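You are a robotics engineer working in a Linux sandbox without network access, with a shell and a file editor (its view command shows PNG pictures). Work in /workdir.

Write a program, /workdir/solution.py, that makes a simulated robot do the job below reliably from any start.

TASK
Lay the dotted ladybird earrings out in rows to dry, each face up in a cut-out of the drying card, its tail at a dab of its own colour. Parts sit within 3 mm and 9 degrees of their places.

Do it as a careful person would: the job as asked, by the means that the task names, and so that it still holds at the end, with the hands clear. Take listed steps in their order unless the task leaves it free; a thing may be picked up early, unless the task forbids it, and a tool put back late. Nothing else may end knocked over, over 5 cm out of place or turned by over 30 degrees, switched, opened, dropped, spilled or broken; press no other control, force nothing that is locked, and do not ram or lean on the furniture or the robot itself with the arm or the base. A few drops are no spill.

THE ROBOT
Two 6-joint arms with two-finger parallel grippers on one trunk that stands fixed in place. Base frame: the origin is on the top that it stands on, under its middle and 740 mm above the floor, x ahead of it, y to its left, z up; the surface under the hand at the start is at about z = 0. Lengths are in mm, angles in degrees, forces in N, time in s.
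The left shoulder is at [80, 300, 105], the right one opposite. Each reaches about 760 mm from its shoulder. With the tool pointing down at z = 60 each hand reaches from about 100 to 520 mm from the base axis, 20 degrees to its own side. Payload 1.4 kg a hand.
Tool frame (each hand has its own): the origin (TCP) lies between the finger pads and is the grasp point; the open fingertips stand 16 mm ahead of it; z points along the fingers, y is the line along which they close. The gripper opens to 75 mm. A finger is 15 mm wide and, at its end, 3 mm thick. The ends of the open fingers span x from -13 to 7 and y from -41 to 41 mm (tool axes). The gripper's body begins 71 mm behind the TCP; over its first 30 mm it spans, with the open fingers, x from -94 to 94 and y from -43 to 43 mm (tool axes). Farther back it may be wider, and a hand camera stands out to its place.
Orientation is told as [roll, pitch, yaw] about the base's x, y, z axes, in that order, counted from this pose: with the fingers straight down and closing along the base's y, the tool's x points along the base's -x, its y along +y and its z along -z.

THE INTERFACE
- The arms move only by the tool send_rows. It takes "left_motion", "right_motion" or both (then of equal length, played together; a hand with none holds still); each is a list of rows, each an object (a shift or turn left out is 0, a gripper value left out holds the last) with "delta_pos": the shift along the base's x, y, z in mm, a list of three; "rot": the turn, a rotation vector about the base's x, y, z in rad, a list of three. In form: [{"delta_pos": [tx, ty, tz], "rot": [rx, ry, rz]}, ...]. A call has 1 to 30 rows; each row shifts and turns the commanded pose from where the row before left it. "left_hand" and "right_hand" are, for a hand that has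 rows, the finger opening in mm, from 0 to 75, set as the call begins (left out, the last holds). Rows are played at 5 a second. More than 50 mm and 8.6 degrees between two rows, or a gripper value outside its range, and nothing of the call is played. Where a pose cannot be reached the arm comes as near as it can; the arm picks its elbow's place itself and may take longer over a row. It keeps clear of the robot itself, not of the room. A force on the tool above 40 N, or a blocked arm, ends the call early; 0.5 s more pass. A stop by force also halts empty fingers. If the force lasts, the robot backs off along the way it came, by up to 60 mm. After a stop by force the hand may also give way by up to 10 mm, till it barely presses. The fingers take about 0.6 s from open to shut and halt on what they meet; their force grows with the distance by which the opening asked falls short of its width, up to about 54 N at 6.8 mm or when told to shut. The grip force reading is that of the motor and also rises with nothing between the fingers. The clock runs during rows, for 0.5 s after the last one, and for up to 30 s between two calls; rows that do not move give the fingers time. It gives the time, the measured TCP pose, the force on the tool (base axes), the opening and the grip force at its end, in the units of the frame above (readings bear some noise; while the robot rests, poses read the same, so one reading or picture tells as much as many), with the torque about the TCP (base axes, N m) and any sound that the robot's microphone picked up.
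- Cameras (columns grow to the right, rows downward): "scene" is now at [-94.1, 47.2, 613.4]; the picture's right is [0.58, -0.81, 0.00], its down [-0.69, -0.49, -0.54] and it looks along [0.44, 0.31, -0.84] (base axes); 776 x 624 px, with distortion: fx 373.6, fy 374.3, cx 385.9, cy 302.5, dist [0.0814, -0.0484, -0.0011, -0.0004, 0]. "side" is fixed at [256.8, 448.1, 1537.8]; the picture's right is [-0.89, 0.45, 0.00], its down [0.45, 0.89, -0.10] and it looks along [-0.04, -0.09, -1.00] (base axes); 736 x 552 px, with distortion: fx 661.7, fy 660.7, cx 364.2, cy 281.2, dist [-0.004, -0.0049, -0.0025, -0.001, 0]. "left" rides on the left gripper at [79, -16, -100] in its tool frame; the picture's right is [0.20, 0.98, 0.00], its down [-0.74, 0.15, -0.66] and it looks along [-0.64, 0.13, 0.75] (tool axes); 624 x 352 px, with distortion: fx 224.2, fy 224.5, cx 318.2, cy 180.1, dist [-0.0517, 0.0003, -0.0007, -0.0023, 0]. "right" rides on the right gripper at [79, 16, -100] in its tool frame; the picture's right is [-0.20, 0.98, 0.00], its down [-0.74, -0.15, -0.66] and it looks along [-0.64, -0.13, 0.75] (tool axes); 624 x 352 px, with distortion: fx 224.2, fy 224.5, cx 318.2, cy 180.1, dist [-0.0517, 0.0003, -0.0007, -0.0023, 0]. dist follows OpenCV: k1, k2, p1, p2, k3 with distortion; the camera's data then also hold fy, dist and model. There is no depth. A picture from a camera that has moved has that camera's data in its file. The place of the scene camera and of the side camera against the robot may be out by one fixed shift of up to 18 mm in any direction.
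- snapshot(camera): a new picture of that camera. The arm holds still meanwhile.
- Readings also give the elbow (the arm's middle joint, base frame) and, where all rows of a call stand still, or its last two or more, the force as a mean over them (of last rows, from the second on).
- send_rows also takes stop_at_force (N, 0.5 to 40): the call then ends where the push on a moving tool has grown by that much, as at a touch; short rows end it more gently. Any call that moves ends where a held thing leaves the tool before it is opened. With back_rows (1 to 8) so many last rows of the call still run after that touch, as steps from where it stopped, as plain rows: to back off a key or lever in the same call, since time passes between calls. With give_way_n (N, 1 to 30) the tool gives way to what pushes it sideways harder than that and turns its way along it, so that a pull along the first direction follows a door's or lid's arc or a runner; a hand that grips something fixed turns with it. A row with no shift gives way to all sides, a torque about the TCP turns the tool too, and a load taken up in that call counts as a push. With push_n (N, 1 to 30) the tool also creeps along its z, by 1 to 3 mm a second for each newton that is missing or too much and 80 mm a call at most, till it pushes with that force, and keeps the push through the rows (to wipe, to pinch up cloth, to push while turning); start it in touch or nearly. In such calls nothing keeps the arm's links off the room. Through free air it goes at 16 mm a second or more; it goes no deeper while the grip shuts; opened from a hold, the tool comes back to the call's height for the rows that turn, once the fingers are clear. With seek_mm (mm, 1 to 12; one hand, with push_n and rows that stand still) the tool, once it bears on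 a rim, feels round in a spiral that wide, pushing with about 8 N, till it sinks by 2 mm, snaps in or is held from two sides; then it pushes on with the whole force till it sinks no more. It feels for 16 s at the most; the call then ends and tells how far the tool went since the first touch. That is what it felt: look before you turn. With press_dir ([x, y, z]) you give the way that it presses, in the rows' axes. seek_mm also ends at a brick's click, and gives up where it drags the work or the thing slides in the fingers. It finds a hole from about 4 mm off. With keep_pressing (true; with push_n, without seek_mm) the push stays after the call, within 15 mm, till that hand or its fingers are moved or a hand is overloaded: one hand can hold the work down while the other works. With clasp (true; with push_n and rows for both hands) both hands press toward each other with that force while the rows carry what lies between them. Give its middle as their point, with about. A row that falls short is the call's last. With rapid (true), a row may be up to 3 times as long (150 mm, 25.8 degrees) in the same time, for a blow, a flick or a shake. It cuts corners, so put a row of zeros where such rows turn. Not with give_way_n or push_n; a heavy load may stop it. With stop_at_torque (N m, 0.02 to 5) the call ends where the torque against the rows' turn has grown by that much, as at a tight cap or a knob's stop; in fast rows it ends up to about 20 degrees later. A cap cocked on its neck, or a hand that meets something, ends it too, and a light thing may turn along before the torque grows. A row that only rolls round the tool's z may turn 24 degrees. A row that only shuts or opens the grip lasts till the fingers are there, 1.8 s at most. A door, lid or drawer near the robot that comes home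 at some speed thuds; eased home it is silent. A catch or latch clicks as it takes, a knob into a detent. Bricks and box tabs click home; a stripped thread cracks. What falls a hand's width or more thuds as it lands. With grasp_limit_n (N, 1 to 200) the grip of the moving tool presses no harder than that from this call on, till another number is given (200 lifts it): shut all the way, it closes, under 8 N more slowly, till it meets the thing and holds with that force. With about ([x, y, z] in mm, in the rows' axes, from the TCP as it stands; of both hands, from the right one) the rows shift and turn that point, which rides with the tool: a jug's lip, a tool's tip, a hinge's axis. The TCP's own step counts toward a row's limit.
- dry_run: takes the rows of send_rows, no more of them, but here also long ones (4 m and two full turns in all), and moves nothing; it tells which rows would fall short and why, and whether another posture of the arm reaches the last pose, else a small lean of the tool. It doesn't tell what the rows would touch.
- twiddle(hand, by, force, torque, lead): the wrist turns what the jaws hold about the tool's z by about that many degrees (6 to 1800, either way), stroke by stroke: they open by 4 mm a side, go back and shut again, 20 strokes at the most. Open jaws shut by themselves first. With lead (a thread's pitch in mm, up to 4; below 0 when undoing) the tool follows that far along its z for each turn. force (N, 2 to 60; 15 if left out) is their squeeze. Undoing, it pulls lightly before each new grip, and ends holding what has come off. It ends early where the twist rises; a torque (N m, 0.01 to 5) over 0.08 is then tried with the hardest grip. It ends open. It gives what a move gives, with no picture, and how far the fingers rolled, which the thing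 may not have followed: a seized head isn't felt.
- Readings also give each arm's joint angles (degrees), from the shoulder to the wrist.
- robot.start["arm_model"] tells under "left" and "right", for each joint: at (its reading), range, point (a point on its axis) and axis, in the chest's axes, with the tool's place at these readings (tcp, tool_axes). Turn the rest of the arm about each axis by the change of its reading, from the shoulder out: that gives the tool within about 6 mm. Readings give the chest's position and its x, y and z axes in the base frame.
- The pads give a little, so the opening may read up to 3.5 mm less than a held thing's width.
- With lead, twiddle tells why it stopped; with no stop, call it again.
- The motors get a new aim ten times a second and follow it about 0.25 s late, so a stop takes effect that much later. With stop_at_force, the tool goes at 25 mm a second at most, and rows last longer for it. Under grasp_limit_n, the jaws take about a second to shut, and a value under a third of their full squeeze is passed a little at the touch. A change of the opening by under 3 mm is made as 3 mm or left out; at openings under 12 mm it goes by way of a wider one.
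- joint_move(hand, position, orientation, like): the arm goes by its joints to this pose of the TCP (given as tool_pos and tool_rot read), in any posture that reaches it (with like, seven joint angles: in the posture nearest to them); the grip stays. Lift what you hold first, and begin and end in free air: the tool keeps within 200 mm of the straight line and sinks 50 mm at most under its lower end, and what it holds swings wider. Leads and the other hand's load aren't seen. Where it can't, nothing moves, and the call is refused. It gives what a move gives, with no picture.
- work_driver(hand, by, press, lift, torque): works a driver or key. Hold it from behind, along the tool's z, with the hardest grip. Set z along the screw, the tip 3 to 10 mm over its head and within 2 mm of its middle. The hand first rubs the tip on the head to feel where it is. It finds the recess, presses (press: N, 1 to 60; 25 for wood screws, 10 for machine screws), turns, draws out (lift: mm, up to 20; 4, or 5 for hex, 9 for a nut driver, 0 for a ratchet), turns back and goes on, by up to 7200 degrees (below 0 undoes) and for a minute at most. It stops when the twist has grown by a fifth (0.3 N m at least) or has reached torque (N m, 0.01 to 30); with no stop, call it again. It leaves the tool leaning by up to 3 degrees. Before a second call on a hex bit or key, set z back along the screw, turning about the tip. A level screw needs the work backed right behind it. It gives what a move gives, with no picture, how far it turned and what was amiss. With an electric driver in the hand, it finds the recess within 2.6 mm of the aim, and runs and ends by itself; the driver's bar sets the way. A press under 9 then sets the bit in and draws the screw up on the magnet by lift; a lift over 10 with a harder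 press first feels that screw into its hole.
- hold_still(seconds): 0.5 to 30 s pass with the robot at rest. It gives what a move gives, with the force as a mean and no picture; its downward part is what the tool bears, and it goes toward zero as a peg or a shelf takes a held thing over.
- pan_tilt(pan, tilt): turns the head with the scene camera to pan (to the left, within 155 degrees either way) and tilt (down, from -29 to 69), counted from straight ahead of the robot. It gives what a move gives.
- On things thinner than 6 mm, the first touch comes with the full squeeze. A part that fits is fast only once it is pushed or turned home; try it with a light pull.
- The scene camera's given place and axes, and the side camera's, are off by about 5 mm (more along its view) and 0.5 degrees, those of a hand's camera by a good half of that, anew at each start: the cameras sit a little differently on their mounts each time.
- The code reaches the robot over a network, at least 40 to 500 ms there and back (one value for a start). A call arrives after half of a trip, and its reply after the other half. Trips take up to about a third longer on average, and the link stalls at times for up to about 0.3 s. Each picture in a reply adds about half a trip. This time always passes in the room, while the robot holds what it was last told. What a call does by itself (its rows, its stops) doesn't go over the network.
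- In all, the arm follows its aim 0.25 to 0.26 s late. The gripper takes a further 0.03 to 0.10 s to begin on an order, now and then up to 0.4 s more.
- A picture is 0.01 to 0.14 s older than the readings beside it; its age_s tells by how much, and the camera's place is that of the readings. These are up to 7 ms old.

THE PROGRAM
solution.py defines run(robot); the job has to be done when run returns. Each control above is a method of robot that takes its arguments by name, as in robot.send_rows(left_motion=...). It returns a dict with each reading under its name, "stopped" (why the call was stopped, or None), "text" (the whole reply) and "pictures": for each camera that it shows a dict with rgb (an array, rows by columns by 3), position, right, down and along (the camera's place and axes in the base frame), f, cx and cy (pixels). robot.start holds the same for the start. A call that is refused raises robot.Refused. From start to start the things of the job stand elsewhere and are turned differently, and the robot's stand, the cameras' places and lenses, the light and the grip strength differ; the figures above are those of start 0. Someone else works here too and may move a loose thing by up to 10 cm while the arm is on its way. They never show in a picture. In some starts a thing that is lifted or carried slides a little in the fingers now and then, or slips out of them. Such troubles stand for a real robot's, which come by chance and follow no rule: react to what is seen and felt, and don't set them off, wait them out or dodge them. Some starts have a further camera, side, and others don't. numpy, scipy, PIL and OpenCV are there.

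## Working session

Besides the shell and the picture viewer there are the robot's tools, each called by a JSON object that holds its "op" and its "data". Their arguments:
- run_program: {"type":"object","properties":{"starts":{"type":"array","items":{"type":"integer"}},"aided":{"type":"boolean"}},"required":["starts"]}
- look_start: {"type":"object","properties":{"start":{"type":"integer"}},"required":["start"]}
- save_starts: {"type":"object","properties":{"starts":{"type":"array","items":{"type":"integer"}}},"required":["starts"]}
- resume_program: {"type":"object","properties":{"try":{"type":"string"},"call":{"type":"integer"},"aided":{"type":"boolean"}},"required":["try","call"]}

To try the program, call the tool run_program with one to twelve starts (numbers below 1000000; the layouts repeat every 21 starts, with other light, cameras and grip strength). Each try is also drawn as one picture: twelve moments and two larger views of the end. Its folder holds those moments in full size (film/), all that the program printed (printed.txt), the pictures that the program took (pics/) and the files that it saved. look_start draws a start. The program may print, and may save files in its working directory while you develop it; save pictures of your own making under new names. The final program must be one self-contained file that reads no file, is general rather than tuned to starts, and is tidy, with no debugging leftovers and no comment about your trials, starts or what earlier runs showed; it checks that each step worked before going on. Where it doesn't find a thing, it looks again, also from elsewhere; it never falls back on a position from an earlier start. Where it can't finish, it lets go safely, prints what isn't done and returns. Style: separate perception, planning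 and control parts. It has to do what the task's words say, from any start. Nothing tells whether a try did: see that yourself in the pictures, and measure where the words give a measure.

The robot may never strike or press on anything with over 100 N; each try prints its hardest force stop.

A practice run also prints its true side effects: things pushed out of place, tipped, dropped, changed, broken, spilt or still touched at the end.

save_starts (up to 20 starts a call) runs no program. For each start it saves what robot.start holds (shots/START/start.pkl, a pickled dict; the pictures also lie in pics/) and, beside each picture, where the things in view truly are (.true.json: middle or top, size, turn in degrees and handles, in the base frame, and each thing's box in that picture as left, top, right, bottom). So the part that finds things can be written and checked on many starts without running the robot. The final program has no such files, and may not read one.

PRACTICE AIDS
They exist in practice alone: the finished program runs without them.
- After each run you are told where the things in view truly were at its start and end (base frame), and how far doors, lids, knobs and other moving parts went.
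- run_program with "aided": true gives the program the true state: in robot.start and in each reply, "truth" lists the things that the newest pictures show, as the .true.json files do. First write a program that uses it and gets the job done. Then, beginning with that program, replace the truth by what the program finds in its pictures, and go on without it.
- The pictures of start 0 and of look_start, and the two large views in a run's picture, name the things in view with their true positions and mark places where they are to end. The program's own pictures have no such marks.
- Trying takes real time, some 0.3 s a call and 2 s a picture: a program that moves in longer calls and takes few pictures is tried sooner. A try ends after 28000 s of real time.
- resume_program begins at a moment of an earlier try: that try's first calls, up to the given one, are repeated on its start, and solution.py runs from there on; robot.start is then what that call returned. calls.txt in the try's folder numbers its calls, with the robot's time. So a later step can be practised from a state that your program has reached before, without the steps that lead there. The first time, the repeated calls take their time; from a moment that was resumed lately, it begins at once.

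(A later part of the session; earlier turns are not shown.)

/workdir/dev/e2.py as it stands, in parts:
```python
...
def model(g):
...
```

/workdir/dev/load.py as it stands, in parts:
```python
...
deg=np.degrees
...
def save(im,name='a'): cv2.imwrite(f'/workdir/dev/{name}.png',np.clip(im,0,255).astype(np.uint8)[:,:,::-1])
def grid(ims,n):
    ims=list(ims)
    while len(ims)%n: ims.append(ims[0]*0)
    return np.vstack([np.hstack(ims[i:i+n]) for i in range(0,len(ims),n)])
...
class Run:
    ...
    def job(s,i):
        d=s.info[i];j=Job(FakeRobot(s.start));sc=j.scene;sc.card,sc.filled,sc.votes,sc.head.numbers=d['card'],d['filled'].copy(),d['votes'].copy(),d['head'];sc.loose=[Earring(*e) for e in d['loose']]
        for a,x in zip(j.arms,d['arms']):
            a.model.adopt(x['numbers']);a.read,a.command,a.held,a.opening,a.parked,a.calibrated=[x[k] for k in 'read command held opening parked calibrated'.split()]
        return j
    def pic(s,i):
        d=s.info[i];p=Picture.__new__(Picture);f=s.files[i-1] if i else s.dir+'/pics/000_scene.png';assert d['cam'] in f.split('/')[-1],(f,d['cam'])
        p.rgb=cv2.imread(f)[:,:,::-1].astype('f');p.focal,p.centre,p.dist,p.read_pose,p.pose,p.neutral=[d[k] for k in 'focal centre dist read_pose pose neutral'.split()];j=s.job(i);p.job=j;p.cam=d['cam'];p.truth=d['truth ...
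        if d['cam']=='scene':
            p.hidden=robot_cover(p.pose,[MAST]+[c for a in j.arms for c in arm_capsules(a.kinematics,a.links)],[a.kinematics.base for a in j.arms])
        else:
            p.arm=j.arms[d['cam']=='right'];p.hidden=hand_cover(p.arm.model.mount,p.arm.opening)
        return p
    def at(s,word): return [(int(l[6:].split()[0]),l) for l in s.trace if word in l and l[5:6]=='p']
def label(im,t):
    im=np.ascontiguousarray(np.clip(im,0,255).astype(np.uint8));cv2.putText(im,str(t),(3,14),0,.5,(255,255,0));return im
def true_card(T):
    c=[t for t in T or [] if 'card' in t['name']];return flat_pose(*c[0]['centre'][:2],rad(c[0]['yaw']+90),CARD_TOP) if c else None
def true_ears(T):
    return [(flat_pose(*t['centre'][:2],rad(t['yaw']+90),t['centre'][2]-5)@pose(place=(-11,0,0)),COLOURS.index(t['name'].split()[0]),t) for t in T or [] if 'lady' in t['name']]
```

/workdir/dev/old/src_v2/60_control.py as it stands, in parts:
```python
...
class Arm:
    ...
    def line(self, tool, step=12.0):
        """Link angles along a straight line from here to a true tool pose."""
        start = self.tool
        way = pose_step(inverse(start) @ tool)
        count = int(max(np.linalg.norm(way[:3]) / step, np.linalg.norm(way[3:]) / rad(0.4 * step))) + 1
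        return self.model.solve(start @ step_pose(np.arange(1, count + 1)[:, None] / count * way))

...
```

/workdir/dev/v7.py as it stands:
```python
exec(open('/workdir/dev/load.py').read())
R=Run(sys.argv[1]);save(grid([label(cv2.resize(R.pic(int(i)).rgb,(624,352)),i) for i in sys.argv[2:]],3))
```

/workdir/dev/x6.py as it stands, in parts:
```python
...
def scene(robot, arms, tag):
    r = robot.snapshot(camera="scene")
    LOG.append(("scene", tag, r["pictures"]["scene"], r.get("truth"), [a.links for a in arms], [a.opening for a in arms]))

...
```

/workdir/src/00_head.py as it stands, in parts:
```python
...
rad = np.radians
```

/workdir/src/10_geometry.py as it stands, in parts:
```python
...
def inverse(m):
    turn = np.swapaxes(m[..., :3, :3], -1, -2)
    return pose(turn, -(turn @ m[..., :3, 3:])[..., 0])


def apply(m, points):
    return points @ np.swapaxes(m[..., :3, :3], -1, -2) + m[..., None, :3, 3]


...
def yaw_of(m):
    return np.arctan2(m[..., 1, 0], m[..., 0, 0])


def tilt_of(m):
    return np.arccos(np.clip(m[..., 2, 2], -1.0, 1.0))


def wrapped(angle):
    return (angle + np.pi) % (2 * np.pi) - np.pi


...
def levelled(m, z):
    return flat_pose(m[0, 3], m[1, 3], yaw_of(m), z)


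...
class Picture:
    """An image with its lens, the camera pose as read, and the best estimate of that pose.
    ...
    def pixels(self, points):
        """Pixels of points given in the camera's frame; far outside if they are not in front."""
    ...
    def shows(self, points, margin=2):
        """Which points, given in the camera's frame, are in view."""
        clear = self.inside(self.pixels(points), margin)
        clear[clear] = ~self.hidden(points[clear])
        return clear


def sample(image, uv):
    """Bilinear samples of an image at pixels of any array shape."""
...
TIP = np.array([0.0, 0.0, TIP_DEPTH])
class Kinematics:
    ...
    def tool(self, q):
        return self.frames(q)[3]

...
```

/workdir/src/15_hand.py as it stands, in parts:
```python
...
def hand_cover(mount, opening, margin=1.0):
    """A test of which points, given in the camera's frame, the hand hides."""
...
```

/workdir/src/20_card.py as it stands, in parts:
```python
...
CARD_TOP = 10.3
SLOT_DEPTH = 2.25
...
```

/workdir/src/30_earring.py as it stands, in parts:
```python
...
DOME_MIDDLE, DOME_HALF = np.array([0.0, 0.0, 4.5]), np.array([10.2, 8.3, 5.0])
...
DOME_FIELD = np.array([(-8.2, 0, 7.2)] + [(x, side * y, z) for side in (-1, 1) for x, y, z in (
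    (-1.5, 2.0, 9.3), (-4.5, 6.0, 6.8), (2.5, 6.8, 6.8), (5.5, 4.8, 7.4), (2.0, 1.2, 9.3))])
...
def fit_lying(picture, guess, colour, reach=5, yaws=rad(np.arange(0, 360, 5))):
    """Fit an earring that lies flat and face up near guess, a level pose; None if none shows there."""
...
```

```bash
cd /workdir; cut -c1-190 runs/017_start15/trace.txt | grep -v "settle\|find_earring" | head -230
```

```text
   8 p  0    24s  survey [pic]
   8 p  0    24s   look_round
  14 p  3    30s   card (267 -53 10 -0°) dabs rryyggwwggwwrry? walls [  inf 422.5] loose 16 g305,335 w400,-340 g145,80 r345,-260 g358,-335 r392,-130 y165,310 y338,258 r260,-252 r238,-348 y45
  14 p  3    30s  calibrate right
  50 p 14    95s   cal [0.87 0.33 0.88 0.51 0.61 0.59 0.64 0.63 1.07 1.13 0.97] [ 0.49  0.01 -0.26  0.1   0.62 -0.4  -3.01 -0.02 -0.13  0.06  0.08  0.28 -0.11 -0.53 -0.23  0.73  0.05  0.79 -
  50 p 14    95s   survey
  54 p 14   108s    look_round
  60 p 17   114s    card (267 -53 10 -0°) dabs rryyggwwggwwrryy walls [  inf 422.5] loose 16 g305,335 w400,-340 g145,80 r345,-260 g358,-335 r392,-130 y165,310 y338,258 r260,-252 r238,-348 y4
  62 p 17   126s  lay_out 0
  62 p 17   126s   inspect red(238 -348 0 0°) h0
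  65 p 18   129s   transfer -> T[right g(0,0,10) cost 0.6 slot 13 spot False] 0.1s
  65 p 18   129s   pick right red(237 -349 0 21°)c h0 (-0 0 17 180°)
  76 p 21   142s   seat right red(237 -349 0 21°) h1 13
  87 p 25   154s    is_seated -> True 0.1s
  87 p 25   154s   inspect red(260 -252 0 0°) h0
  90 p 26   158s   transfer -> T[right g(0,0,0) cost 0.3 slot 12 spot False] 0.1s
  90 p 26   158s   pick right red(258 -254 0 -37°)c h0 (0 0 16 180°)
 102 p 29   172s   seat right red(259 -254 0 -37°) h1 12
 117 p 35   187s    is_seated -> True 0.1s
 117 p 35   187s   inspect red(345 -260 0 0°) h0
 120 p 36   193s   transfer -> T[right g(0,0,-10) cost 2.6 slot 1 spot False] 0.1s
 120 p 36   193s   pick right red(343 -259 0 -30°)c h0 (0 0 17 180°)
 131 p 39   209s   seat right red(345 -260 0 -30°) h1 1
 144 p 44   226s    is_seated -> True 0.1s
 144 p 44   226s   inspect red(392 -130 0 0°) h0
 147 p 45   232s   transfer -> T[right g(180,-13,10) cost 4.2 slot 0 spot False] 0.0s
 147 p 45   232s   pick right red(392 -129 0 -21°)c h0 (0 -0 17 -13°)
 158 p 48   246s   seat right red(392 -128 0 -21°) h1 0
 191 p 63   276s    is_seated -> True 0.1s
 191 p 63   276s  lay_out 1
 191 p 63   276s   inspect yellow(172 170 0 0°) h0
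 194 p 64   279s   transfer -> T[right g(0,0,-10) cost 3.0 slot 15 spot False] 0.1s
 194 p 64   279s   pick right yellow(170 167 0 47°)c h0 (0 0 17 180°)
 206 p 67   297s   seat right yellow(169 167 0 47°) h1 15
 229 p 77   321s    is_seated -> True 0.2s
 229 p 77   321s   inspect yellow(450 102 0 0°) h0
 229 p 77   321s    survey
 233 p 77   331s     look_round
 239 p 80   337s     card (268 -53 10 -0°) dabs rryyggwwggwwrryy walls [  inf 422.5] loose 11 g305,335 w400,-340 g145,80 g358,-335 y165,310 y338,258 y450,102 w460,330 w382,202 w418,-218 w188
 239 p 80   337s    calibrate left
 274 p 91   395s     cal [0.6  0.99 0.85 0.66 0.67 0.83 1.03 0.59 0.64] [ 0.64  0.13  0.16  0.92  0.97  0.05 -2.82 -0.19 -0.04 -0.25 -0.15 -0.07 -0.24 -0.09  0.03  0.21 -0.05  1.44 -0.22 -0.
 274 p 91   395s     survey
 279 p 91   411s      look_round
 285 p 94   417s      card (268 -53 10 -0°) dabs rryyggwwggwwrryy walls [  inf 422.5] loose 11 g305,335 w400,-340 g145,80 g358,-335 y165,310 y338,258 y450,102 w460,330 w382,202 w418,-218 w18
 290 p 95   434s   transfer -> T[left g(0,-39,29) cost 18.8 slot None spot (260 160 0 -120°)] 0.3s
 290 p 95   434s   pick left yellow(450 100 0 -84°)c h0 (3 -2 17 141°)
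 301 p 98   449s   put_down left yellow(450 101 0 -84°) h1 (260 160 0 -120°)
 309 p 98   463s   inspect yellow(165 310 0 0°) h0
 312 p 99   469s   transfer -> T[left g(0,26,0) cost 25.8 slot 2 spot False] 0.1s
 312 p 99   469s   pick left yellow(164 309 0 30°)c h0 (0 0 16 -154°)
 313 p 99   469s    REPLY dry_run left hand would fall short: row 27, 28, 29 (row 27: the arm would meet the robot's body; short by 6.0 mm and 2.0 degrees; another posture of the arm reaches
 314 p 99   469s    REPLY dry_run left hand would fall short: row 26 (row 26: the arm would meet the robot's body; short by 6.0 mm and 1.0 degrees; another posture of the arm reaches the las
 315 p 99   469s    REPLY dry_run left hand would fall short: row 26, 27, 28, 29 (row 26: the arm would meet the robot's body; short by 4.0 mm and 1.0 degrees; another posture of the arm rea
 315 p 99   469s    ! pick Unreachable('no clear way was found')
 315 p 99   469s   empty_hands yellow(164 309 0 30°)c h0
 315 p 99   469s   survey
 319 p 99   482s    look_round
 325 p102   489s    card (268 -53 10 -0°) dabs rryyggwwggwwrryy walls [ inf 420.] loose 11 g305,335 w400,-340 g145,80 g358,-335 y164,309 y338,258 y261,162 w460,330 w382,202 w418,-218 w188,34
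 325 p102   489s   transfer -> T[left g(0,26,0) cost 79.1 slot 2 spot False] 0.1s
 327 p102   500s   transfer -> T[left g(0,26,0) cost 76.1 slot 2 spot False] 0.1s
 327 p102   500s   pick left yellow(164 309 0 30°)c h0 (0 0 16 -154°)
 328 p102   500s    REPLY dry_run left hand would fall short: row 20 (row 20: the arm would meet the robot's body; short by 5.0 mm and 1.0 degrees; another posture of the arm reaches the las
 329 p102   500s    REPLY dry_run left hand would fall short: row 26 (row 26: the arm would meet the robot's body; short by 7.0 mm and 1.0 degrees; another posture of the arm reaches the las
 330 p102   500s    REPLY dry_run left hand would fall short: row 19 (row 19: the arm would meet the robot's body; short by 8.0 mm and 1.0 degrees; another posture of the arm reaches the las
 330 p102   500s    ! pick Unreachable('no clear way was found')
 330 p102   500s   empty_hands yellow(164 309 0 30°)c h0
 330 p102   500s   survey
 334 p102   512s    look_round
 340 p105   518s    card (268 -53 10 -0°) dabs rryyggwwggwwrryy walls [  inf 422.5] loose 11 g305,335 w400,-340 g145,80 g358,-335 y164,309 y338,258 y261,162 w460,330 w382,202 w418,-218 w188,
 340 p105   518s   transfer -> T[left g(0,26,0) cost 124.8 slot 2 spot False] 0.1s
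 342 p105   529s   transfer -> T[left g(0,26,0) cost 121.8 slot 2 spot False] 0.1s
 342 p105   529s   pick left yellow(164 309 0 30°)c h0 (0 0 16 -154°)
 347 p106   537s    REPLY dry_run left hand would fall short: row 2 (row 2: the arm would meet the robot's body; short by 4.0 mm and 0.0 degrees; another posture of the arm reaches the last 
 347 p106   537s    ! pick Unreachable('the arm would fall short')
 347 p106   537s   empty_hands yellow(165 310 0 29°) h1
 347 p106   537s   survey
 352 p106   553s    look_round
 358 p109   559s    card (268 -53 10 -0°) dabs rryyggwwggwwrryy walls [  inf 422.5] loose 11 g305,335 w400,-340 g145,80 g358,-335 y165,310 y338,258 y261,162 w460,330 w382,202 w418,-218 w188,
 358 p109   559s   inspect yellow(165 310 0 29°) h1
 363 p110   576s   transfer -> T[left g(0,26,0) cost 132.9 slot 2 spot False] 0.1s
 363 p110   576s   pick left yellow(164 309 0 30°)c h1 (0 0 16 -154°)
 364 p110   576s    REPLY dry_run left hand would fall short: row 26, 27, 28, 29 (row 26: the arm would meet the robot's body; short by 7.0 mm and 1.0 degrees; another posture of the arm rea
 365 p110   576s    REPLY dry_run left hand would fall short: row 27, 28, 29 (row 27: the arm would meet the robot's body; short by 8.0 mm and 1.0 degrees; another posture of the arm reaches
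 378 p113   596s   seat left yellow(165 310 0 29°) h2 2
 402 p124   620s    held change [-0.12  0.05  0.    0.    0.    2.28]
 404 p125   621s    held change [-0.36 -0.49  0.    0.    0.   20.72]
 404 p125   621s    ! seat Setback('the earring has slid in the fingers')
 404 p125   621s   empty_hands yellow(165 310 0 29°) h2
 405 p125   624s    look_round
 411 p128   630s    put_down left yellow(165 310 0 29°) h2 (200 240 0 48°)
 419 p128   646s   survey
 423 p128   658s    look_round
 429 p131   664s    card (268 -52 10 -0°) dabs rryyggwwggwwrryy walls [  inf 422.5] loose 11 g305,335 w400,-340 g145,80 g358,-335 y197,241 y338,258 y261,162 w460,330 w382,202 w418,-218 w188,
 429 p131   664s   inspect yellow(197 241 0 45°) h2
 434 p132   680s   transfer -> T[left g(0,0,0) cost 0.9 slot 2 spot False] 0.1s
 434 p132   680s   pick left yellow(197 240 0 63°)c h2 (0 0 16 180°)
 445 p135   694s   seat left yellow(197 241 0 63°) h3 2
 462 p142   712s    is_seated -> True 0.2s
 462 p142   712s   inspect yellow(261 162 0 -120°) h1
 465 p143   716s   transfer -> T[left g(0,0,0) cost 1.3 slot 3 spot False] 0.1s
 465 p143   716s   pick left yellow(260 163 0 -121°)c h1 (0 0 16 180°)
 477 p146   733s   seat left yellow(261 162 0 -121°) h2 3
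 488 p150   748s    is_seated -> True 0.1s
 488 p150   748s   inspect yellow(338 258 0 0°) h0
 491 p151   753s   transfer -> T[left g(0,0,-10) cost 3.0 slot 14 spot False] 0.0s
 491 p151   753s   pick left yellow(337 258 0 -39°)c h0 (0 0 17 180°)
 502 p154   767s   seat left yellow(337 258 0 -39°) h1 14
 505 p155   773s    held change [ 0.38 -0.12  0.   -0.    0.   -2.11]
 513 p158   781s    is_seated -> True 0.2s
 513 p158   781s  lay_out 2
 513 p158   781s   inspect green(145 80 0 0°) h0
 516 p159   786s   transfer -> T[left g(0,0,0) cost 0.4 slot 8 spot False] 0.1s
 516 p159   786s   pick left green(142 80 0 -66°)c h0 (0 0 16 180°)
 519 p160   789s   transfer -> T[left g(180,0,10) cost 0.8 slot 9 spot False] 0.1s
 519 p160   789s   pick left green(142 81 0 115°)c h0 (0 -0 17 -0°)
 522 p161   792s   transfer -> T[left g(0,0,0) cost 0.4 slot 8 spot False] 0.1s
 522 p161   792s   pick left green(143 80 0 37°)c h0 (0 0 16 180°)
 525 p162   798s   transfer -> T[left g(0,0,0) cost 0.4 slot 8 spot False] 0.1s
 525 p162   798s   pick left green(143 79 0 -67°)c h0 (0 0 16 180°)
 528 p163   804s   transfer -> T[left g(180,0,10) cost 0.8 slot 9 spot False] 0.1s
 528 p163   804s   pick left green(142 81 0 117°)c h0 (0 -0 17 -0°)
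 531 p164   807s   transfer -> T[left g(0,0,0) cost 0.4 slot 8 spot False] 0.1s
 531 p164   807s   pick left green(143 80 0 -66°)c h0 (0 0 16 180°)
 534 p165   810s   transfer -> T[left g(180,0,10) cost 0.8 slot 9 spot False] 0.1s
 534 p165   810s   pick left green(142 80 0 88°)c h0 (0 -0 17 -0°)
 537 p166   814s   transfer -> T[left g(0,0,0) cost 0.4 slot 8 spot False] 0.1s
 537 p166   814s   pick left green(143 79 0 -66°)c h0 (0 0 16 180°)
 545 p168   824s    ! pick Setback("the earring isn't between the fingers")
 545 p168   824s   empty_hands green(143 79 0 -66°) h1
 545 p168   824s   survey
 551 p168   840s    look_round
 557 p171   847s    card (267 -54 10 -0°) dabs rryyggwwggwwrryy walls [  inf 422.5] loose 8 g305,335 w400,-340 g143,79 g358,-335 w460,330 w382,202 w418,-218 w188,340
 557 p171   847s   inspect green(143 79 0 -66°) h1
 562 p172   862s   transfer -> T[left g(0,0,0) cost 0.4 slot 8 spot False] 0.1s
 562 p172   862s   pick left green(143 79 0 -67°)c h1 (0 0 16 180°)
 565 p173   866s   transfer -> T[left g(180,0,10) cost 0.8 slot 9 spot False] 0.1s
 565 p173   866s   pick left green(142 80 0 86°)c h1 (0 -0 17 -0°)
 568 p174   870s   transfer -> T[left g(0,0,0) cost 0.4 slot 8 spot False] 0.1s
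 568 p174   870s   pick left green(142 80 0 -66°)c h1 (0 0 16 180°)
 571 p175   874s   transfer -> T[left g(180,0,10) cost 0.8 slot 9 spot False] 0.1s
 571 p175   874s   pick left green(143 80 0 89°)c h1 (0 -0 17 -0°)
 574 p176   878s   transfer -> T[left g(0,0,0) cost 0.4 slot 8 spot False] 0.1s
 574 p176   878s   pick left green(142 79 0 -66°)c h1 (0 0 16 180°)
 582 p178   887s    ! pick Setback("the earring isn't between the fingers")
 582 p178   887s   empty_hands green(143 79 0 -66°) h2
 582 p178   887s   survey
 587 p178   902s    look_round
 593 p181   908s    card (267 -54 10 -0°) dabs rryyggwwggwwrryy walls [  inf 422.5] loose 8 g305,335 w400,-340 g143,79 g358,-335 w460,330 w382,202 w418,-218 w188,340
 593 p181   908s   inspect green(143 79 0 -66°) h2
 598 p182   923s   transfer -> T[left g(0,0,0) cost 0.4 slot 8 spot False] 0.1s
 598 p182   923s   pick left green(143 79 0 -67°)c h2 (0 0 16 180°)
 606 p184   933s    ! pick Setback("the earring isn't between the fingers")
 606 p184   933s   empty_hands green(143 79 0 -66°) h3
 606 p184   933s   survey
 612 p184   950s    look_round
 618 p187   956s    card (267 -54 10 -0°) dabs rryyggwwggwwrryy walls [  inf 422.5] loose 8 g305,335 w400,-340 g143,79 g358,-335 w460,330 w382,202 w418,-218 w188,340
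 618 p187   956s   inspect green(143 79 0 -66°) h3
 624 p188   975s   transfer -> T[left g(0,0,0) cost 0.4 slot 8 spot False] 0.1s
 624 p188   975s   pick left green(142 80 0 -67°)c h3 (0 0 16 180°)
 632 p190   986s    ! pick Setback("the earring isn't between the fingers")
 632 p190   986s   empty_hands green(143 79 0 -66°) h4
 632 p190   986s   survey
 637 p190  1002s    look_round
 643 p193  1008s    card (267 -54 10 -0°) dabs rryyggwwggwwrryy walls [ inf 420.] loose 8 g305,335 w400,-340 g143,79 g358,-335 w460,330 w382,202 w418,-218 w188,340
 643 p193  1008s   inspect green(305 335 0 0°) h0
 648 p194  1025s   transfer -> T[left g(0,0,29) cost 3.5 slot 8 spot False] 0.1s
 648 p194  1025s   pick left green(304 336 0 -121°)c h0 (4 0 17 180°)
 661 p197  1044s   seat left green(304 337 0 -120°) h1 8
 680 p205  1066s    is_seated -> True 0.1s
 680 p205  1066s   inspect green(358 -335 0 0°) h0
 680 p205  1066s    survey
 685 p205  1081s     look_round
 691 p208  1087s     card (268 -54 10 -0°) dabs rryyggwwggwwrryy walls [  inf 422.5] loose 7 w400,-340 g143,79 g358,-335 w460,330 w382,202 w418,-218 w188,340
 696 p209  1101s   transfer -> T[right g(0,13,0) cost 1.7 slot 5 spot False] 0.1s
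 696 p209  1101s   pick right green(357 -334 0 85°)c h0 (0 0 16 -167°)
 708 p212  1120s   seat right green(356 -334 0 85°) h1 5
 719 p216  1134s    is_seated -> True 0.1s
 719 p216  1134s   inspect green(143 79 0 -66°) h4
 722 p217  1138s   transfer -> T[right g(180,0,0) cost 1.7 slot 9 spot False] 0.1s
 722 p217  1138s   pick right green(142 79 0 -66°)c h4 (0 0 16 -0°)
 734 p220  1155s   seat right green(142 79 0 -66°) h5 9
 737 p221  1160s    held change None
 737 p221  1160s    ! seat Setback('the earring has slid in the fingers')
 737 p221  1160s   empty_hands green(142 79 0 -66°) h5
 737 p221  1160s    look_round
 743 p224  1166s    put_down right green(142 79 0 -66°) h5 (120 -80 0 144°)
 752 p224  1188s   survey
 756 p224  1199s    look_round
 762 p227  1205s    card (268 -53 10 -0°) dabs rryyggwwggwwrryy walls [  inf 422.5] loose 6 w400,-340 g120,-82 w460,330 w382,202 w418,-218 w188,340
 762 p227  1205s   inspect green(120 -82 0 144°) h5
 767 p228  1220s   transfer -> T[right g(180,0,0) cost 0.9 slot 9 spot False] 0.1s
 767 p228  1220s   pick right green(119 -83 0 145°)c h5 (0 0 16 -0°)
 778 p231  1234s   seat right green(119 -82 0 145°) h6 9
 782 p232  1243s    held change None
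 782 p232  1243s    ! seat Setback('the earring has slid in the fingers')
 782 p232  1243s   empty_hands green(119 -82 0 145°) h6
 782 p232  1243s    look_round
 788 p235  1250s    put_down right green(119 -82 0 145°) h6 (120 -80 0 -96°)
 796 p235  1266s   survey
 800 p235  1278s    look_round
 806 p238  1284s    card (268 -53 10 -0°) dabs rryyggwwggwwrryy walls [  inf 422.5] loose 6 w400,-340 g120,-80 w460,330 w382,202 w418,-218 w188,340
 806 p238  1284s   inspect green(120 -80 0 -96°) h6
 811 p239  1298s   transfer -> T[right g(180,0,0) cost 0.9 slot 9 spot False] 0.1s
 811 p239  1298s   pick right green(120 -80 0 -96°)c h6 (0 0 16 -0°)
 824 p242  1316s   seat right green(120 -80 0 -96°) h7 9
 827 p243  1322s    held change None
 827 p243  1322s    ! seat Setback('the earring has slid in the fingers')
 827 p243  1322s   empty_hands green(120 -80 0 -96°) h7
 827 p243  1322s    look_round
 833 p246  1329s    put_down right green(120 -80 0 -96°) h7 (120 -80 0 -96°)
 841 p246  1346s   survey
 845 p246  1357s    look_round
 851 p249  1363s    card (268 -53 10 -0°) dabs rryyggwwggwwrryy walls [ inf 420.] loose 6 w400,-340 g121,-83 w460,330 w382,202 w418,-218 w188,340
 851 p249  1363s   inspect green(121 -83 0 -96°) h7
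 856 p250  1378s   transfer -> T[right g(180,0,0) cost 0.9 slot 9 spot False] 0.1s
 856 p250  1378s   pick right green(120 -83 0 -96°)c h7 (0 0 16 -0°)
 868 p253  1394s   seat right green(120 -82 0 -96°) h8 9
 871 p254  1400s    held change None
 871 p254  1400s    ! seat Setback('the earring has slid in the fingers')
 871 p254  1400s   empty_hands green(120 -82 0 -96°) h8
 871 p254  1400s    look_round
 877 p257  1407s    put_down right green(120 -82 0 -96°) h8 (120 -80 0 -96°)
 885 p257  1424s   survey
 889 p257  1434s    look_round
 895 p260  1441s    card (268 -53 10 -0°) dabs rryyggwwggwwrryy walls [  inf 422.5] loose 6 w400,-340 g119,-82 w460,330 w382,202 w418,-218 w188,340
 895 p260  1441s   inspect green(119 -82 0 -96°) h8
 900 p261  1456s   transfer -> T[right g(180,0,0) cost 0.9 slot 9 spot False] 0.0s
 900 p261  1456s   pick right green(119 -82 0 -97°)c h8 (0 0 16 -0°)
 911 p264  1470s    held change None
 911 p264  1470s    ! pick Setback("the earring isn't in the fingers")
```

```bash
cd /workdir; python3 dev/v7.py 017_start15 159 160 161 168 220 221 231 232 125
```

```text
(no output)
```

View /workdir/dev/a.png

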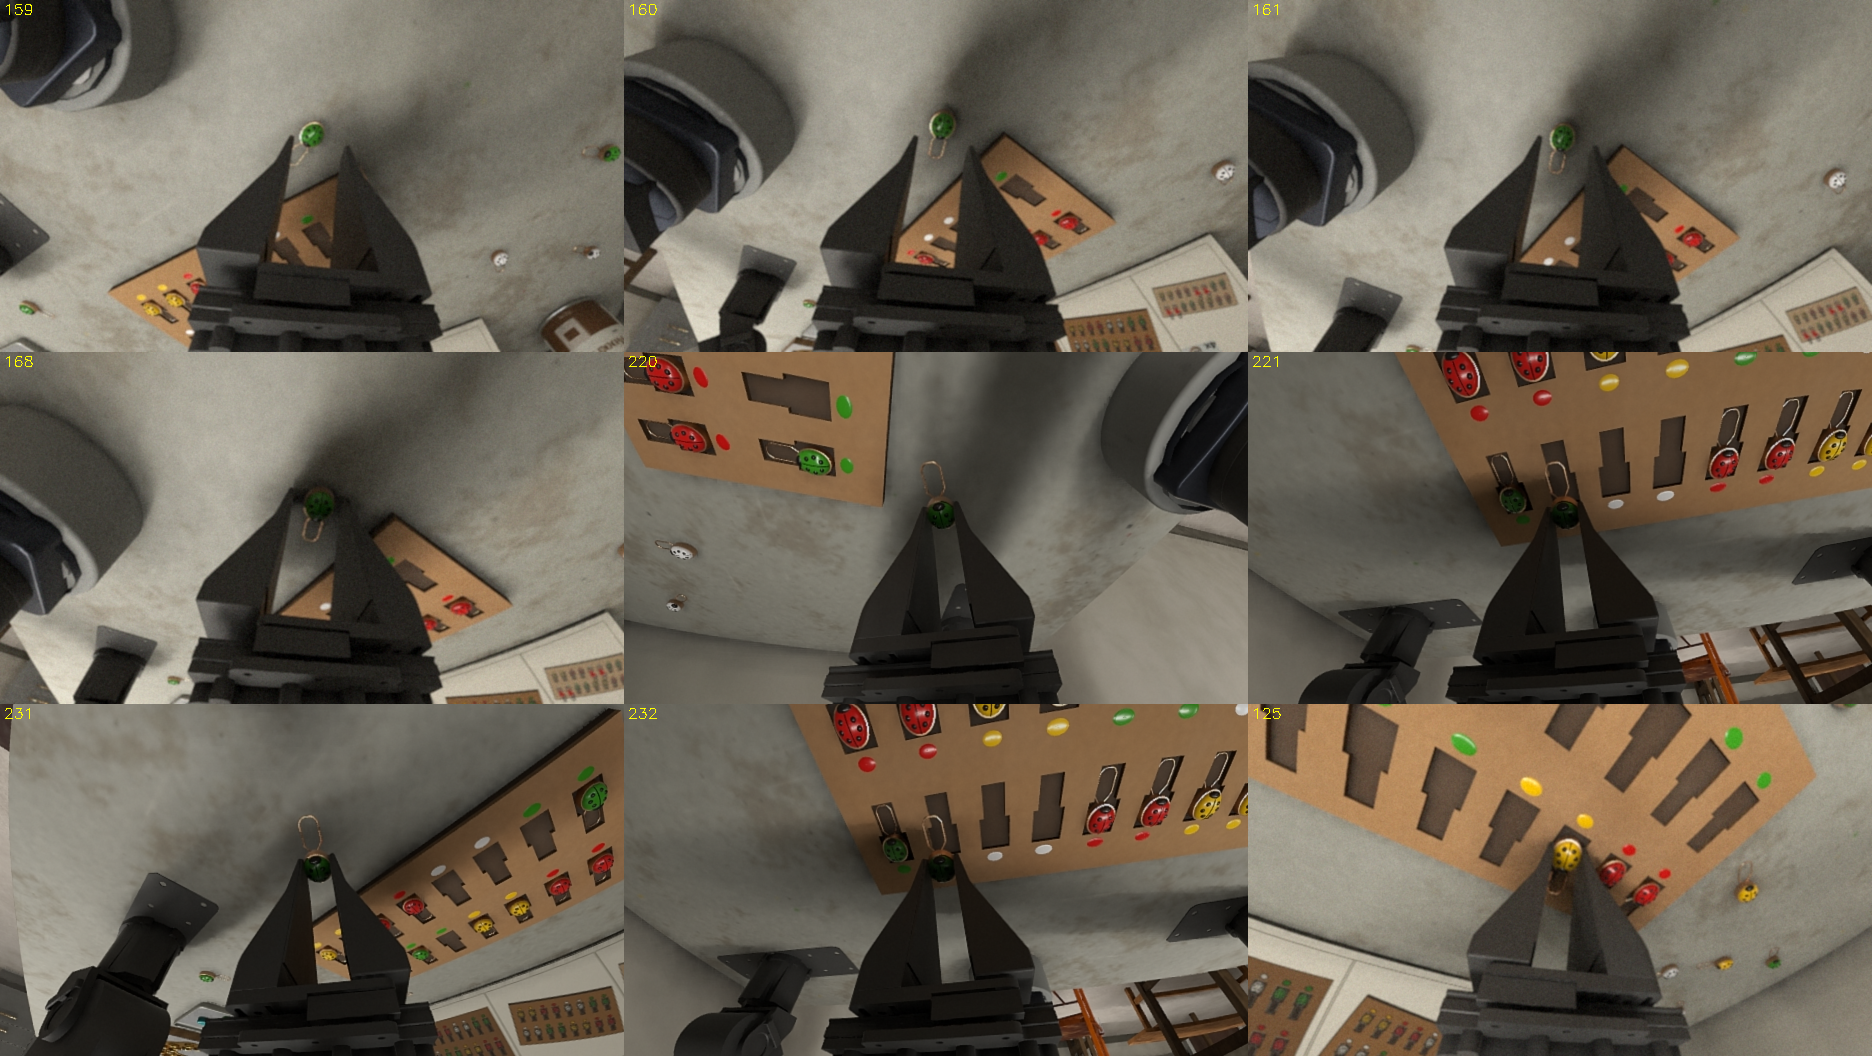

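```bash
cd /workdir; for s in 15 0 6 9; do echo == $s; grep " ! " runs/017_start$s/trace.txt | awk '{p=substr($0,7,3); $1="";s=$0; sub(/.* ! /,"",s); a[s]=a[s]" "p+0} END{for(k in a)print k":"a[k]}' | cut -c1-330; grep -c "find_earring -> False" runs/017_start$s/trace.txt; grep "is_seated -> False" runs/017_start$s/trace.txt | cut -c1-40; grep "SOUND" runs/017_start$s/trace.txt | cut -c1-150; grep "REPLY send\|REPLY joint" runs/017_start$s/trace.txt | cut -c1-250; done
```

```text
== 15
pick Unreachable('the arm would fall short'): 106
look_round Setback("the card isn't to be seen"): 273
pick Setback("the earring isn't between the fingers"): 168 178 184 190
pick Unreachable('no clear way was found'): 99 102
pick Setback("the earring isn't in the fingers"): 264 383 395
seat Setback('the earring has slid in the fingers'): 125 221 232 243 254 281 406 417
2
== 0
pick Setback("the earring isn't between the fingers"): 64 153 328 334 359 365 371 377 383 389
pick Setback("the earring isn't in the fingers"): 71 277 287 307
seat Setback('the earring has slid in the fingers'): 44 85 97 109 267 319 342
0
== 6
look_round Setback("the card isn't to be seen"): 77
pick Setback("the earring isn't between the fingers"): 248 254 260 270 276 282 288 294 300 306 312 318 324 330 336 342 348 354
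pick Setback("the earring isn't in the fingers"): 125 202
seat Setback('the earring has slid in the fingers'): 24 68
5
== 9
pick Unreachable('the arm would fall short'): 39 44
inspect Unreachable('there is no safe view of that place'): 367 370 373 376 379 382 385 388 391 394 397 400 403 406 409 412 415 418 421 424 427 430 433 436 439
pick Setback("the earring isn't between the fingers"): 58 64 70 76 93 131 137 143 149 164 170 176 182 188 194 330 336 342 352 358 364
seat Setback('the earring has slid in the fingers'): 252 321
0
```

```bash
cd /workdir; cat > dev/v8.py <<'EOF'
exec(open('/workdir/dev/load.py').read())
# crops round the fingertips: v8.py RUN:i,j,k RUN:...
ims=[]
for a in sys.argv[1:]:
    r,l=a.split(':');R=Run(r)
    for i in l.split(','):
        p=R.pic(int(i));at=p.pixels(apply(inverse(p.arm.model.mount),TIP[None]))[0].astype(int)
        c=p.rgb[at[1]-55:at[1]+55,at[0]-55:at[0]+55];c=255*(np.clip(c/255,0,1))**0.7
        ims.append(label(cv2.resize(c,(264,264),interpolation=cv2.INTER_CUBIC),r[-6:]+' '+i))
save(grid(ims,7))
EOF
python3 dev/v8.py 017_start15:168,178,264,383,395,125,281,406,417 017_start0:64,153,328,334,71,277,287,307,44,85,97,109,267,319,342 017_start6:248,254,294,125,202,24,68 017_start9:58,64,93,131,164,330,352,252,321
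```

```text
(no output)
```

View /workdir/dev/a.png

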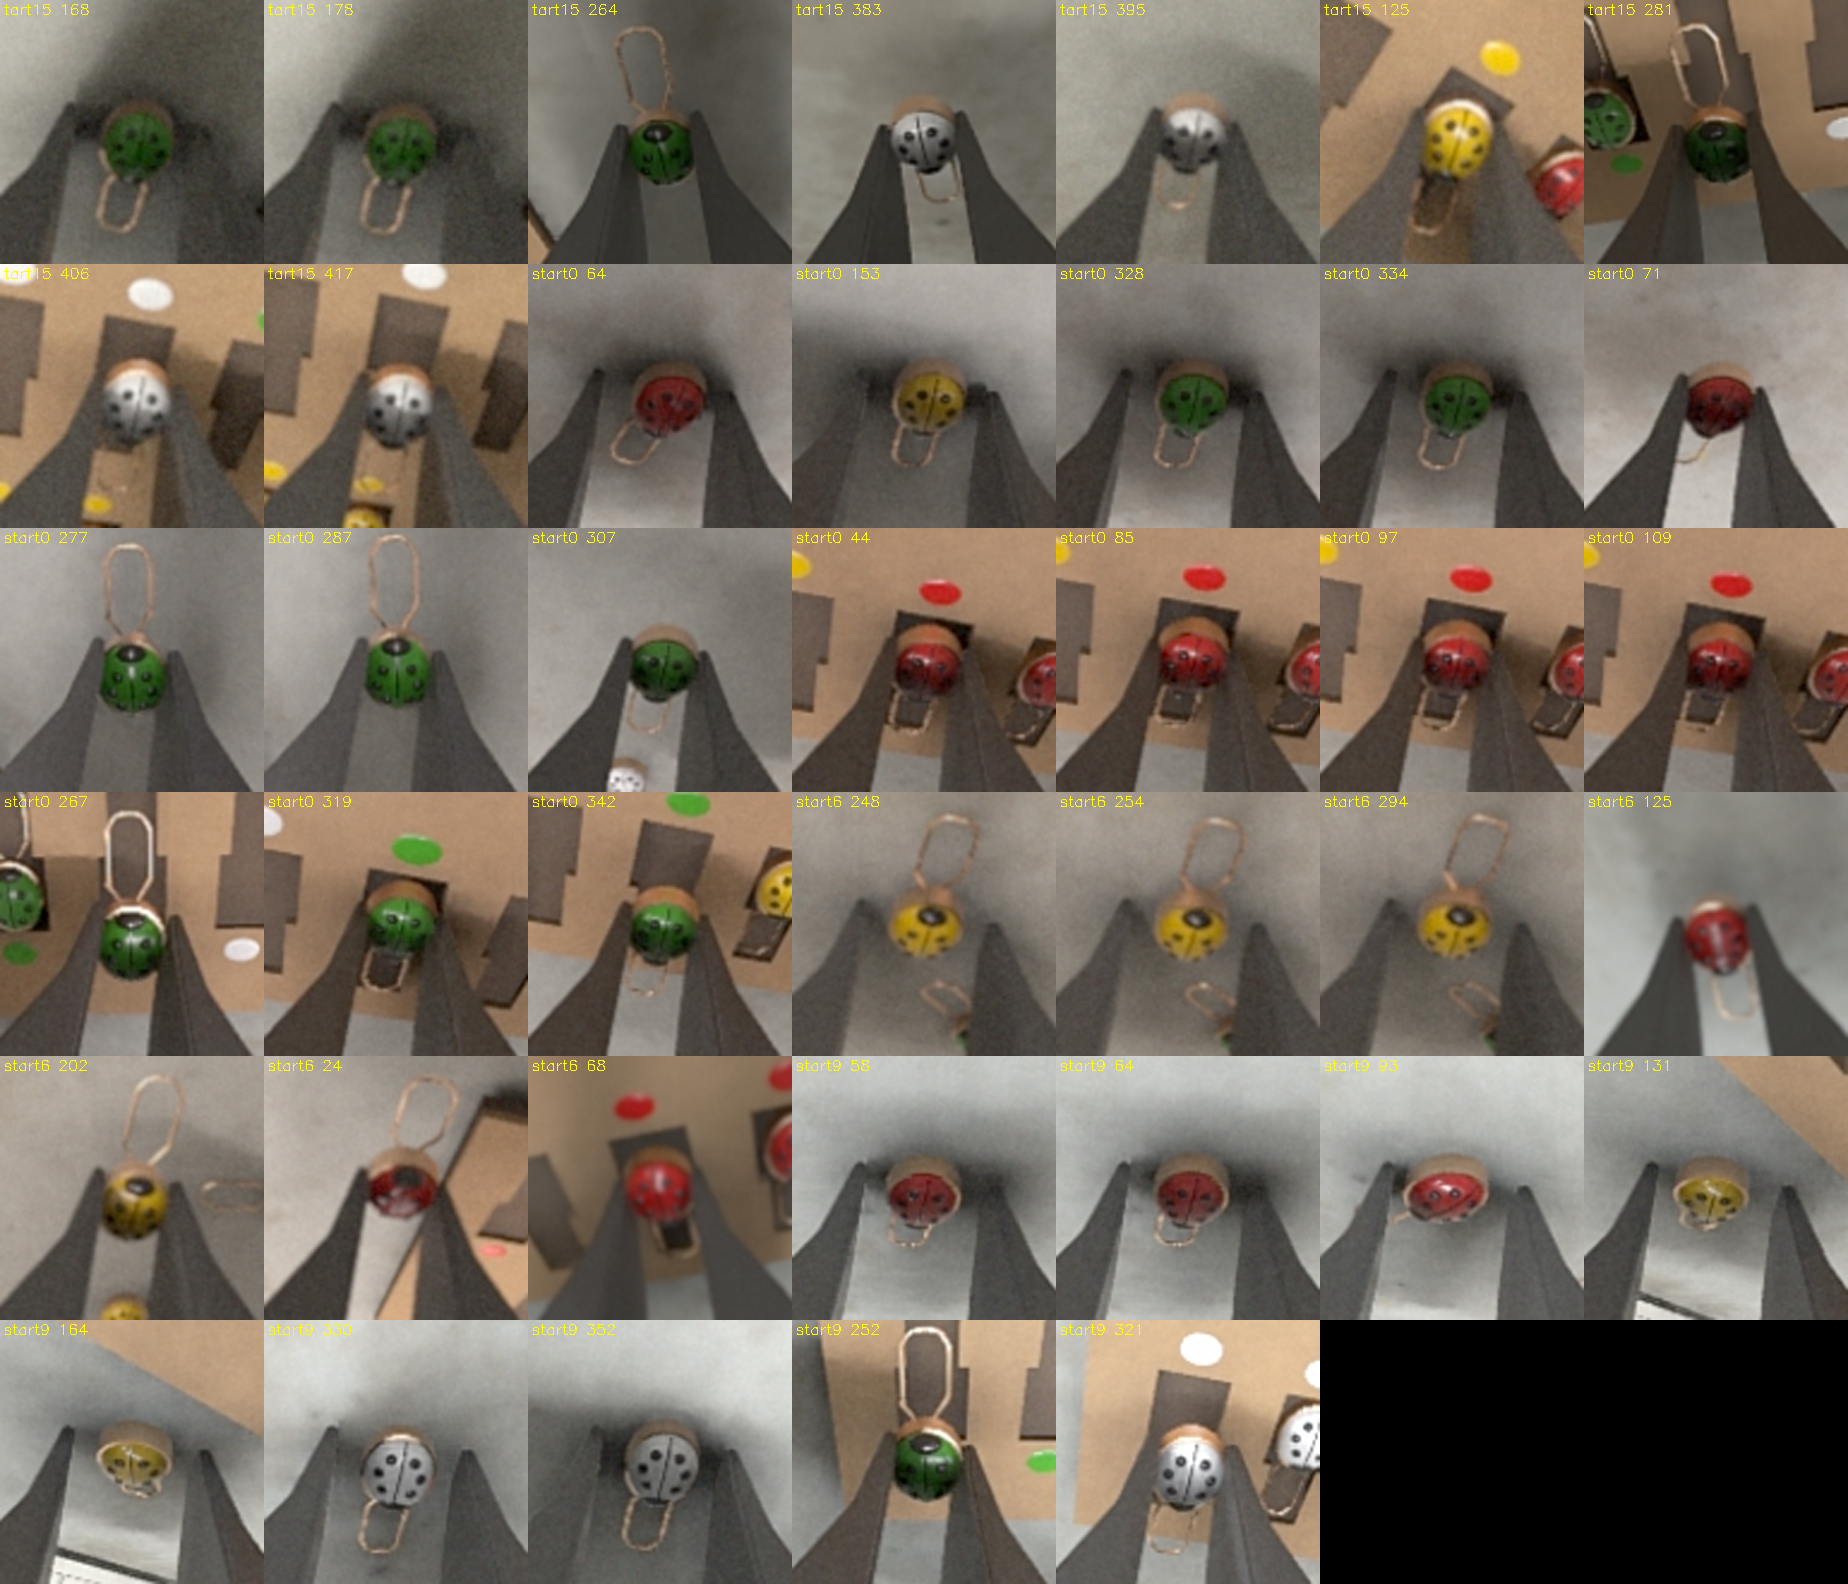

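```bash
cd /workdir; free -g | head -2; df -h . | tail -1; cat > dev/mkset.py <<'EOF'
exec(open('/workdir/dev/load.py').read())
import os
os.makedirs('/workdir/dev/sets',exist_ok=True)
for name in sys.argv[1:]:
    R=Run(name);out=[];last=None
    for i,d in sorted(R.info.items()):
        if d['cam']=='scene' or i>len(R.files): continue
        p=R.pic(i);a=p.arm
        if not a.calibrated: continue
        tc=true_card(p.truth);T=d['card']@inverse(tc) if tc is not None else None
        if T is not None and np.linalg.norm((T@tc)[:2,3]-tc[:2,3])<25: last=T
        if last is None: continue
        ears=[]
        for m,c,t in true_ears(p.truth):
            g=last@m;s=apply(inverse(p.pose)@g,DOME_MIDDLE[None])
            tip=apply(a.tool,TIP[None])[0]
            held=a.held is not None and np.linalg.norm(g[:3,3]-tip)<22
            if held: ears.append(dict(kind='held',guess=a.tool@a.held,true=g,colour=c,t=t));continue
            if np.linalg.norm(s)<290 and p.shows(apply(inverse(p.pose)@g,DOME_FIELD),12).all():
                z=t['centre'][2];ears.append(dict(kind='seat' if 12<=z<=14 else 'lying' if z<7 else 'odd',guess=levelled(g,CARD_TOP-SLOT_DEPTH if z>10 else 0),true=g,colour=c,t=t))
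        out.append(dict(run=name,i=i,rgb=p.rgb.astype(np.uint8),lens=(p.focal,p.centre,p.dist),pose=p.pose,read_pose=p.read_pose,neutral=p.neutral,mount=a.model.mount,opening=a.opening,held=a.held,card=d['card'],filled=d['filled'],dabs=p.job.scene.dabs,ears=ears,all=[last@m for m,_,_ in true_ears(p.truth)]))
    pickle.dump(out,open(f'/workdir/dev/sets/{name}.pkl','wb'))
    print(name,len(out),{k:sum(e['kind']==k for o in out for e in o['ears']) for k in('held','lying','seat','odd')})
print(out[5]['ears'][0]['t'])
EOF
cat >> dev/load.py <<'EOF'
def set_pic(o):
    p=Picture.__new__(Picture);p.rgb=o['rgb'].astype('f');p.focal,p.centre,p.dist=o['lens'];p.pose,p.read_pose,p.neutral=o['pose'],o['read_pose'],o['neutral'];p.hidden=hand_cover(o['mount'],o['opening']);return p
def load_sets(pat='*'): return [o for f in sorted(glob.glob(f'/workdir/dev/sets/{pat}.pkl')) for o in pickle.load(open(f,'rb'))]
EOF
time python3 dev/mkset.py 017_start15 017_start0 017_start6 017_start9; du -sh runs
```

```text
               total        used        free      shared  buff/cache   available
Mem:               3           0           3           0           0           3
/dev/vda        252G  4.2G   77G   6% /
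017_start15 245 {'held': 98, 'lying': 250, 'seat': 418, 'odd': 0}
017_start0 268 {'held': 86, 'lying': 337, 'seat': 324, 'odd': 0}
017_start6 210 {'held': 42, 'lying': 336, 'seat': 93, 'odd': 0}
017_start9 263 {'held': 83, 'lying': 380, 'seat': 419, 'odd': 0}
{'name': 'red ladybird earring', 'centre': [275.0, 394.0, 20.0], 'size': [18.0, 44.0, 10.0], 'yaw': -93.0, 'tilt': 0, 'foot_top_z': [14.0, 25.0]}
2.4G	runs
real	0m29.487s
user	0m26.831s
sys	0m2.389s
```

```bash
cd /workdir; cat > dev/s1.py <<'EOF'
exec(open('/workdir/dev/load.py').read())
S=load_sets()
for o in S:
    for e in o['ears']:
        if e['kind']=='held':
            g=e['guess'];tl=deg(tilt_of(g));dy=deg(wrapped(yaw_of(g)-yaw_of(e['true'])))
            if abs(tl-e['t']['tilt'])>3.5 or abs(dy)>4: print(o['run'],o['i'],'tilt true',e['t']['tilt'],'model %.0f dyaw %.0f'%(tl,dy),(g-e['true'])[:3,3],o['opening'])
    if o['held'] is not None and not any(e['kind']=='held' for e in o['ears']): print('none',o['run'],o['i'],o['opening'],len(o['all']))
# mean texture in model coordinates
x,y=np.meshgrid(np.arange(-12,12.01,.1),np.arange(-10,10.01,.1));z=4.5+5*np.sqrt(np.maximum(1-(x/10.2)**2-(y/8.3)**2,0));P=np.dstack([x,y,z])
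acc={}
for o in S:
    if o['run'][-1]=='6':continue
    for e in o['ears']:
        if e['kind']!='held' and e['colour'] in(1,3):
            p=set_pic(o);s=inverse(p.pose)@e['guess']
            if np.linalg.norm(s[:3,3])>165: continue
            f=fit_lying(p,e['guess'],e['colour'],3,rad([-5,0,5]))
            if f is None: continue
            eye=inverse(f.seen)[:3,3];k=int(round(np.arctan2(eye[1],eye[0])/(np.pi/2)))%4
            im=sample(p.rgb,p.pixels(apply(f.seen,P)));acc.setdefault((e['colour'],k),[]).append(im/np.median(im[60:140,70:170].max(-1)))
ims=[]
for k in sorted(acc):
    im=np.ascontiguousarray(np.clip(cv2.resize(np.mean(acc[k],0),None,fx=1.8,fy=1.8)*190,0,255).astype(np.uint8))
    for t in range(-12,13,2): cv2.line(im,(int((t+12)*18),350),(int((t+12)*18),360),(0,255,255))
    for t in range(-10,11,2): cv2.line(im,(0,int((t+10)*18)),(10,int((t+10)*18)),(0,255,255))
    ims.append(label(im,str(k)+str(len(acc[k]))))
save(grid(ims,4))
EOF
time python3 dev/s1.py
```

```text
none 017_start0 138 16.5 15
none 017_start0 142 16.4 15
none 017_start0 143 16.4 15
none 017_start0 144 16.4 15
none 017_start0 145 16.4 15
none 017_start15 68 16.3 15
none 017_start15 69 16.3 15
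none 017_start15 70 16.3 15
none 017_start15 71 16.3 15
none 017_start15 72 16.3 15
none 017_start15 73 16.3 15
none 017_start15 74 16.3 15
none 017_start15 75 16.3 15
none 017_start15 76 16.3 15
017_start15 125 tilt true 6 model 6 dyaw -18 [-0.6   0.09  0.36] 16.3
none 017_start6 202 16.5 15
none 017_start6 212 16.5 15
none 017_start6 213 16.5 15
none 017_start6 214 16.5 15
none 017_start6 215 16.5 15
none 017_start6 216 16.5 15
none 017_start6 217 16.5 15
none 017_start6 218 16.5 15
none 017_start6 219 16.5 15
none 017_start9 124 16.4 15
none 017_start9 125 16.4 15
none 017_start9 126 16.4 15
none 017_start9 127 16.4 15
real	0m32.026s
user	0m30.792s
sys	0m1.424s
```

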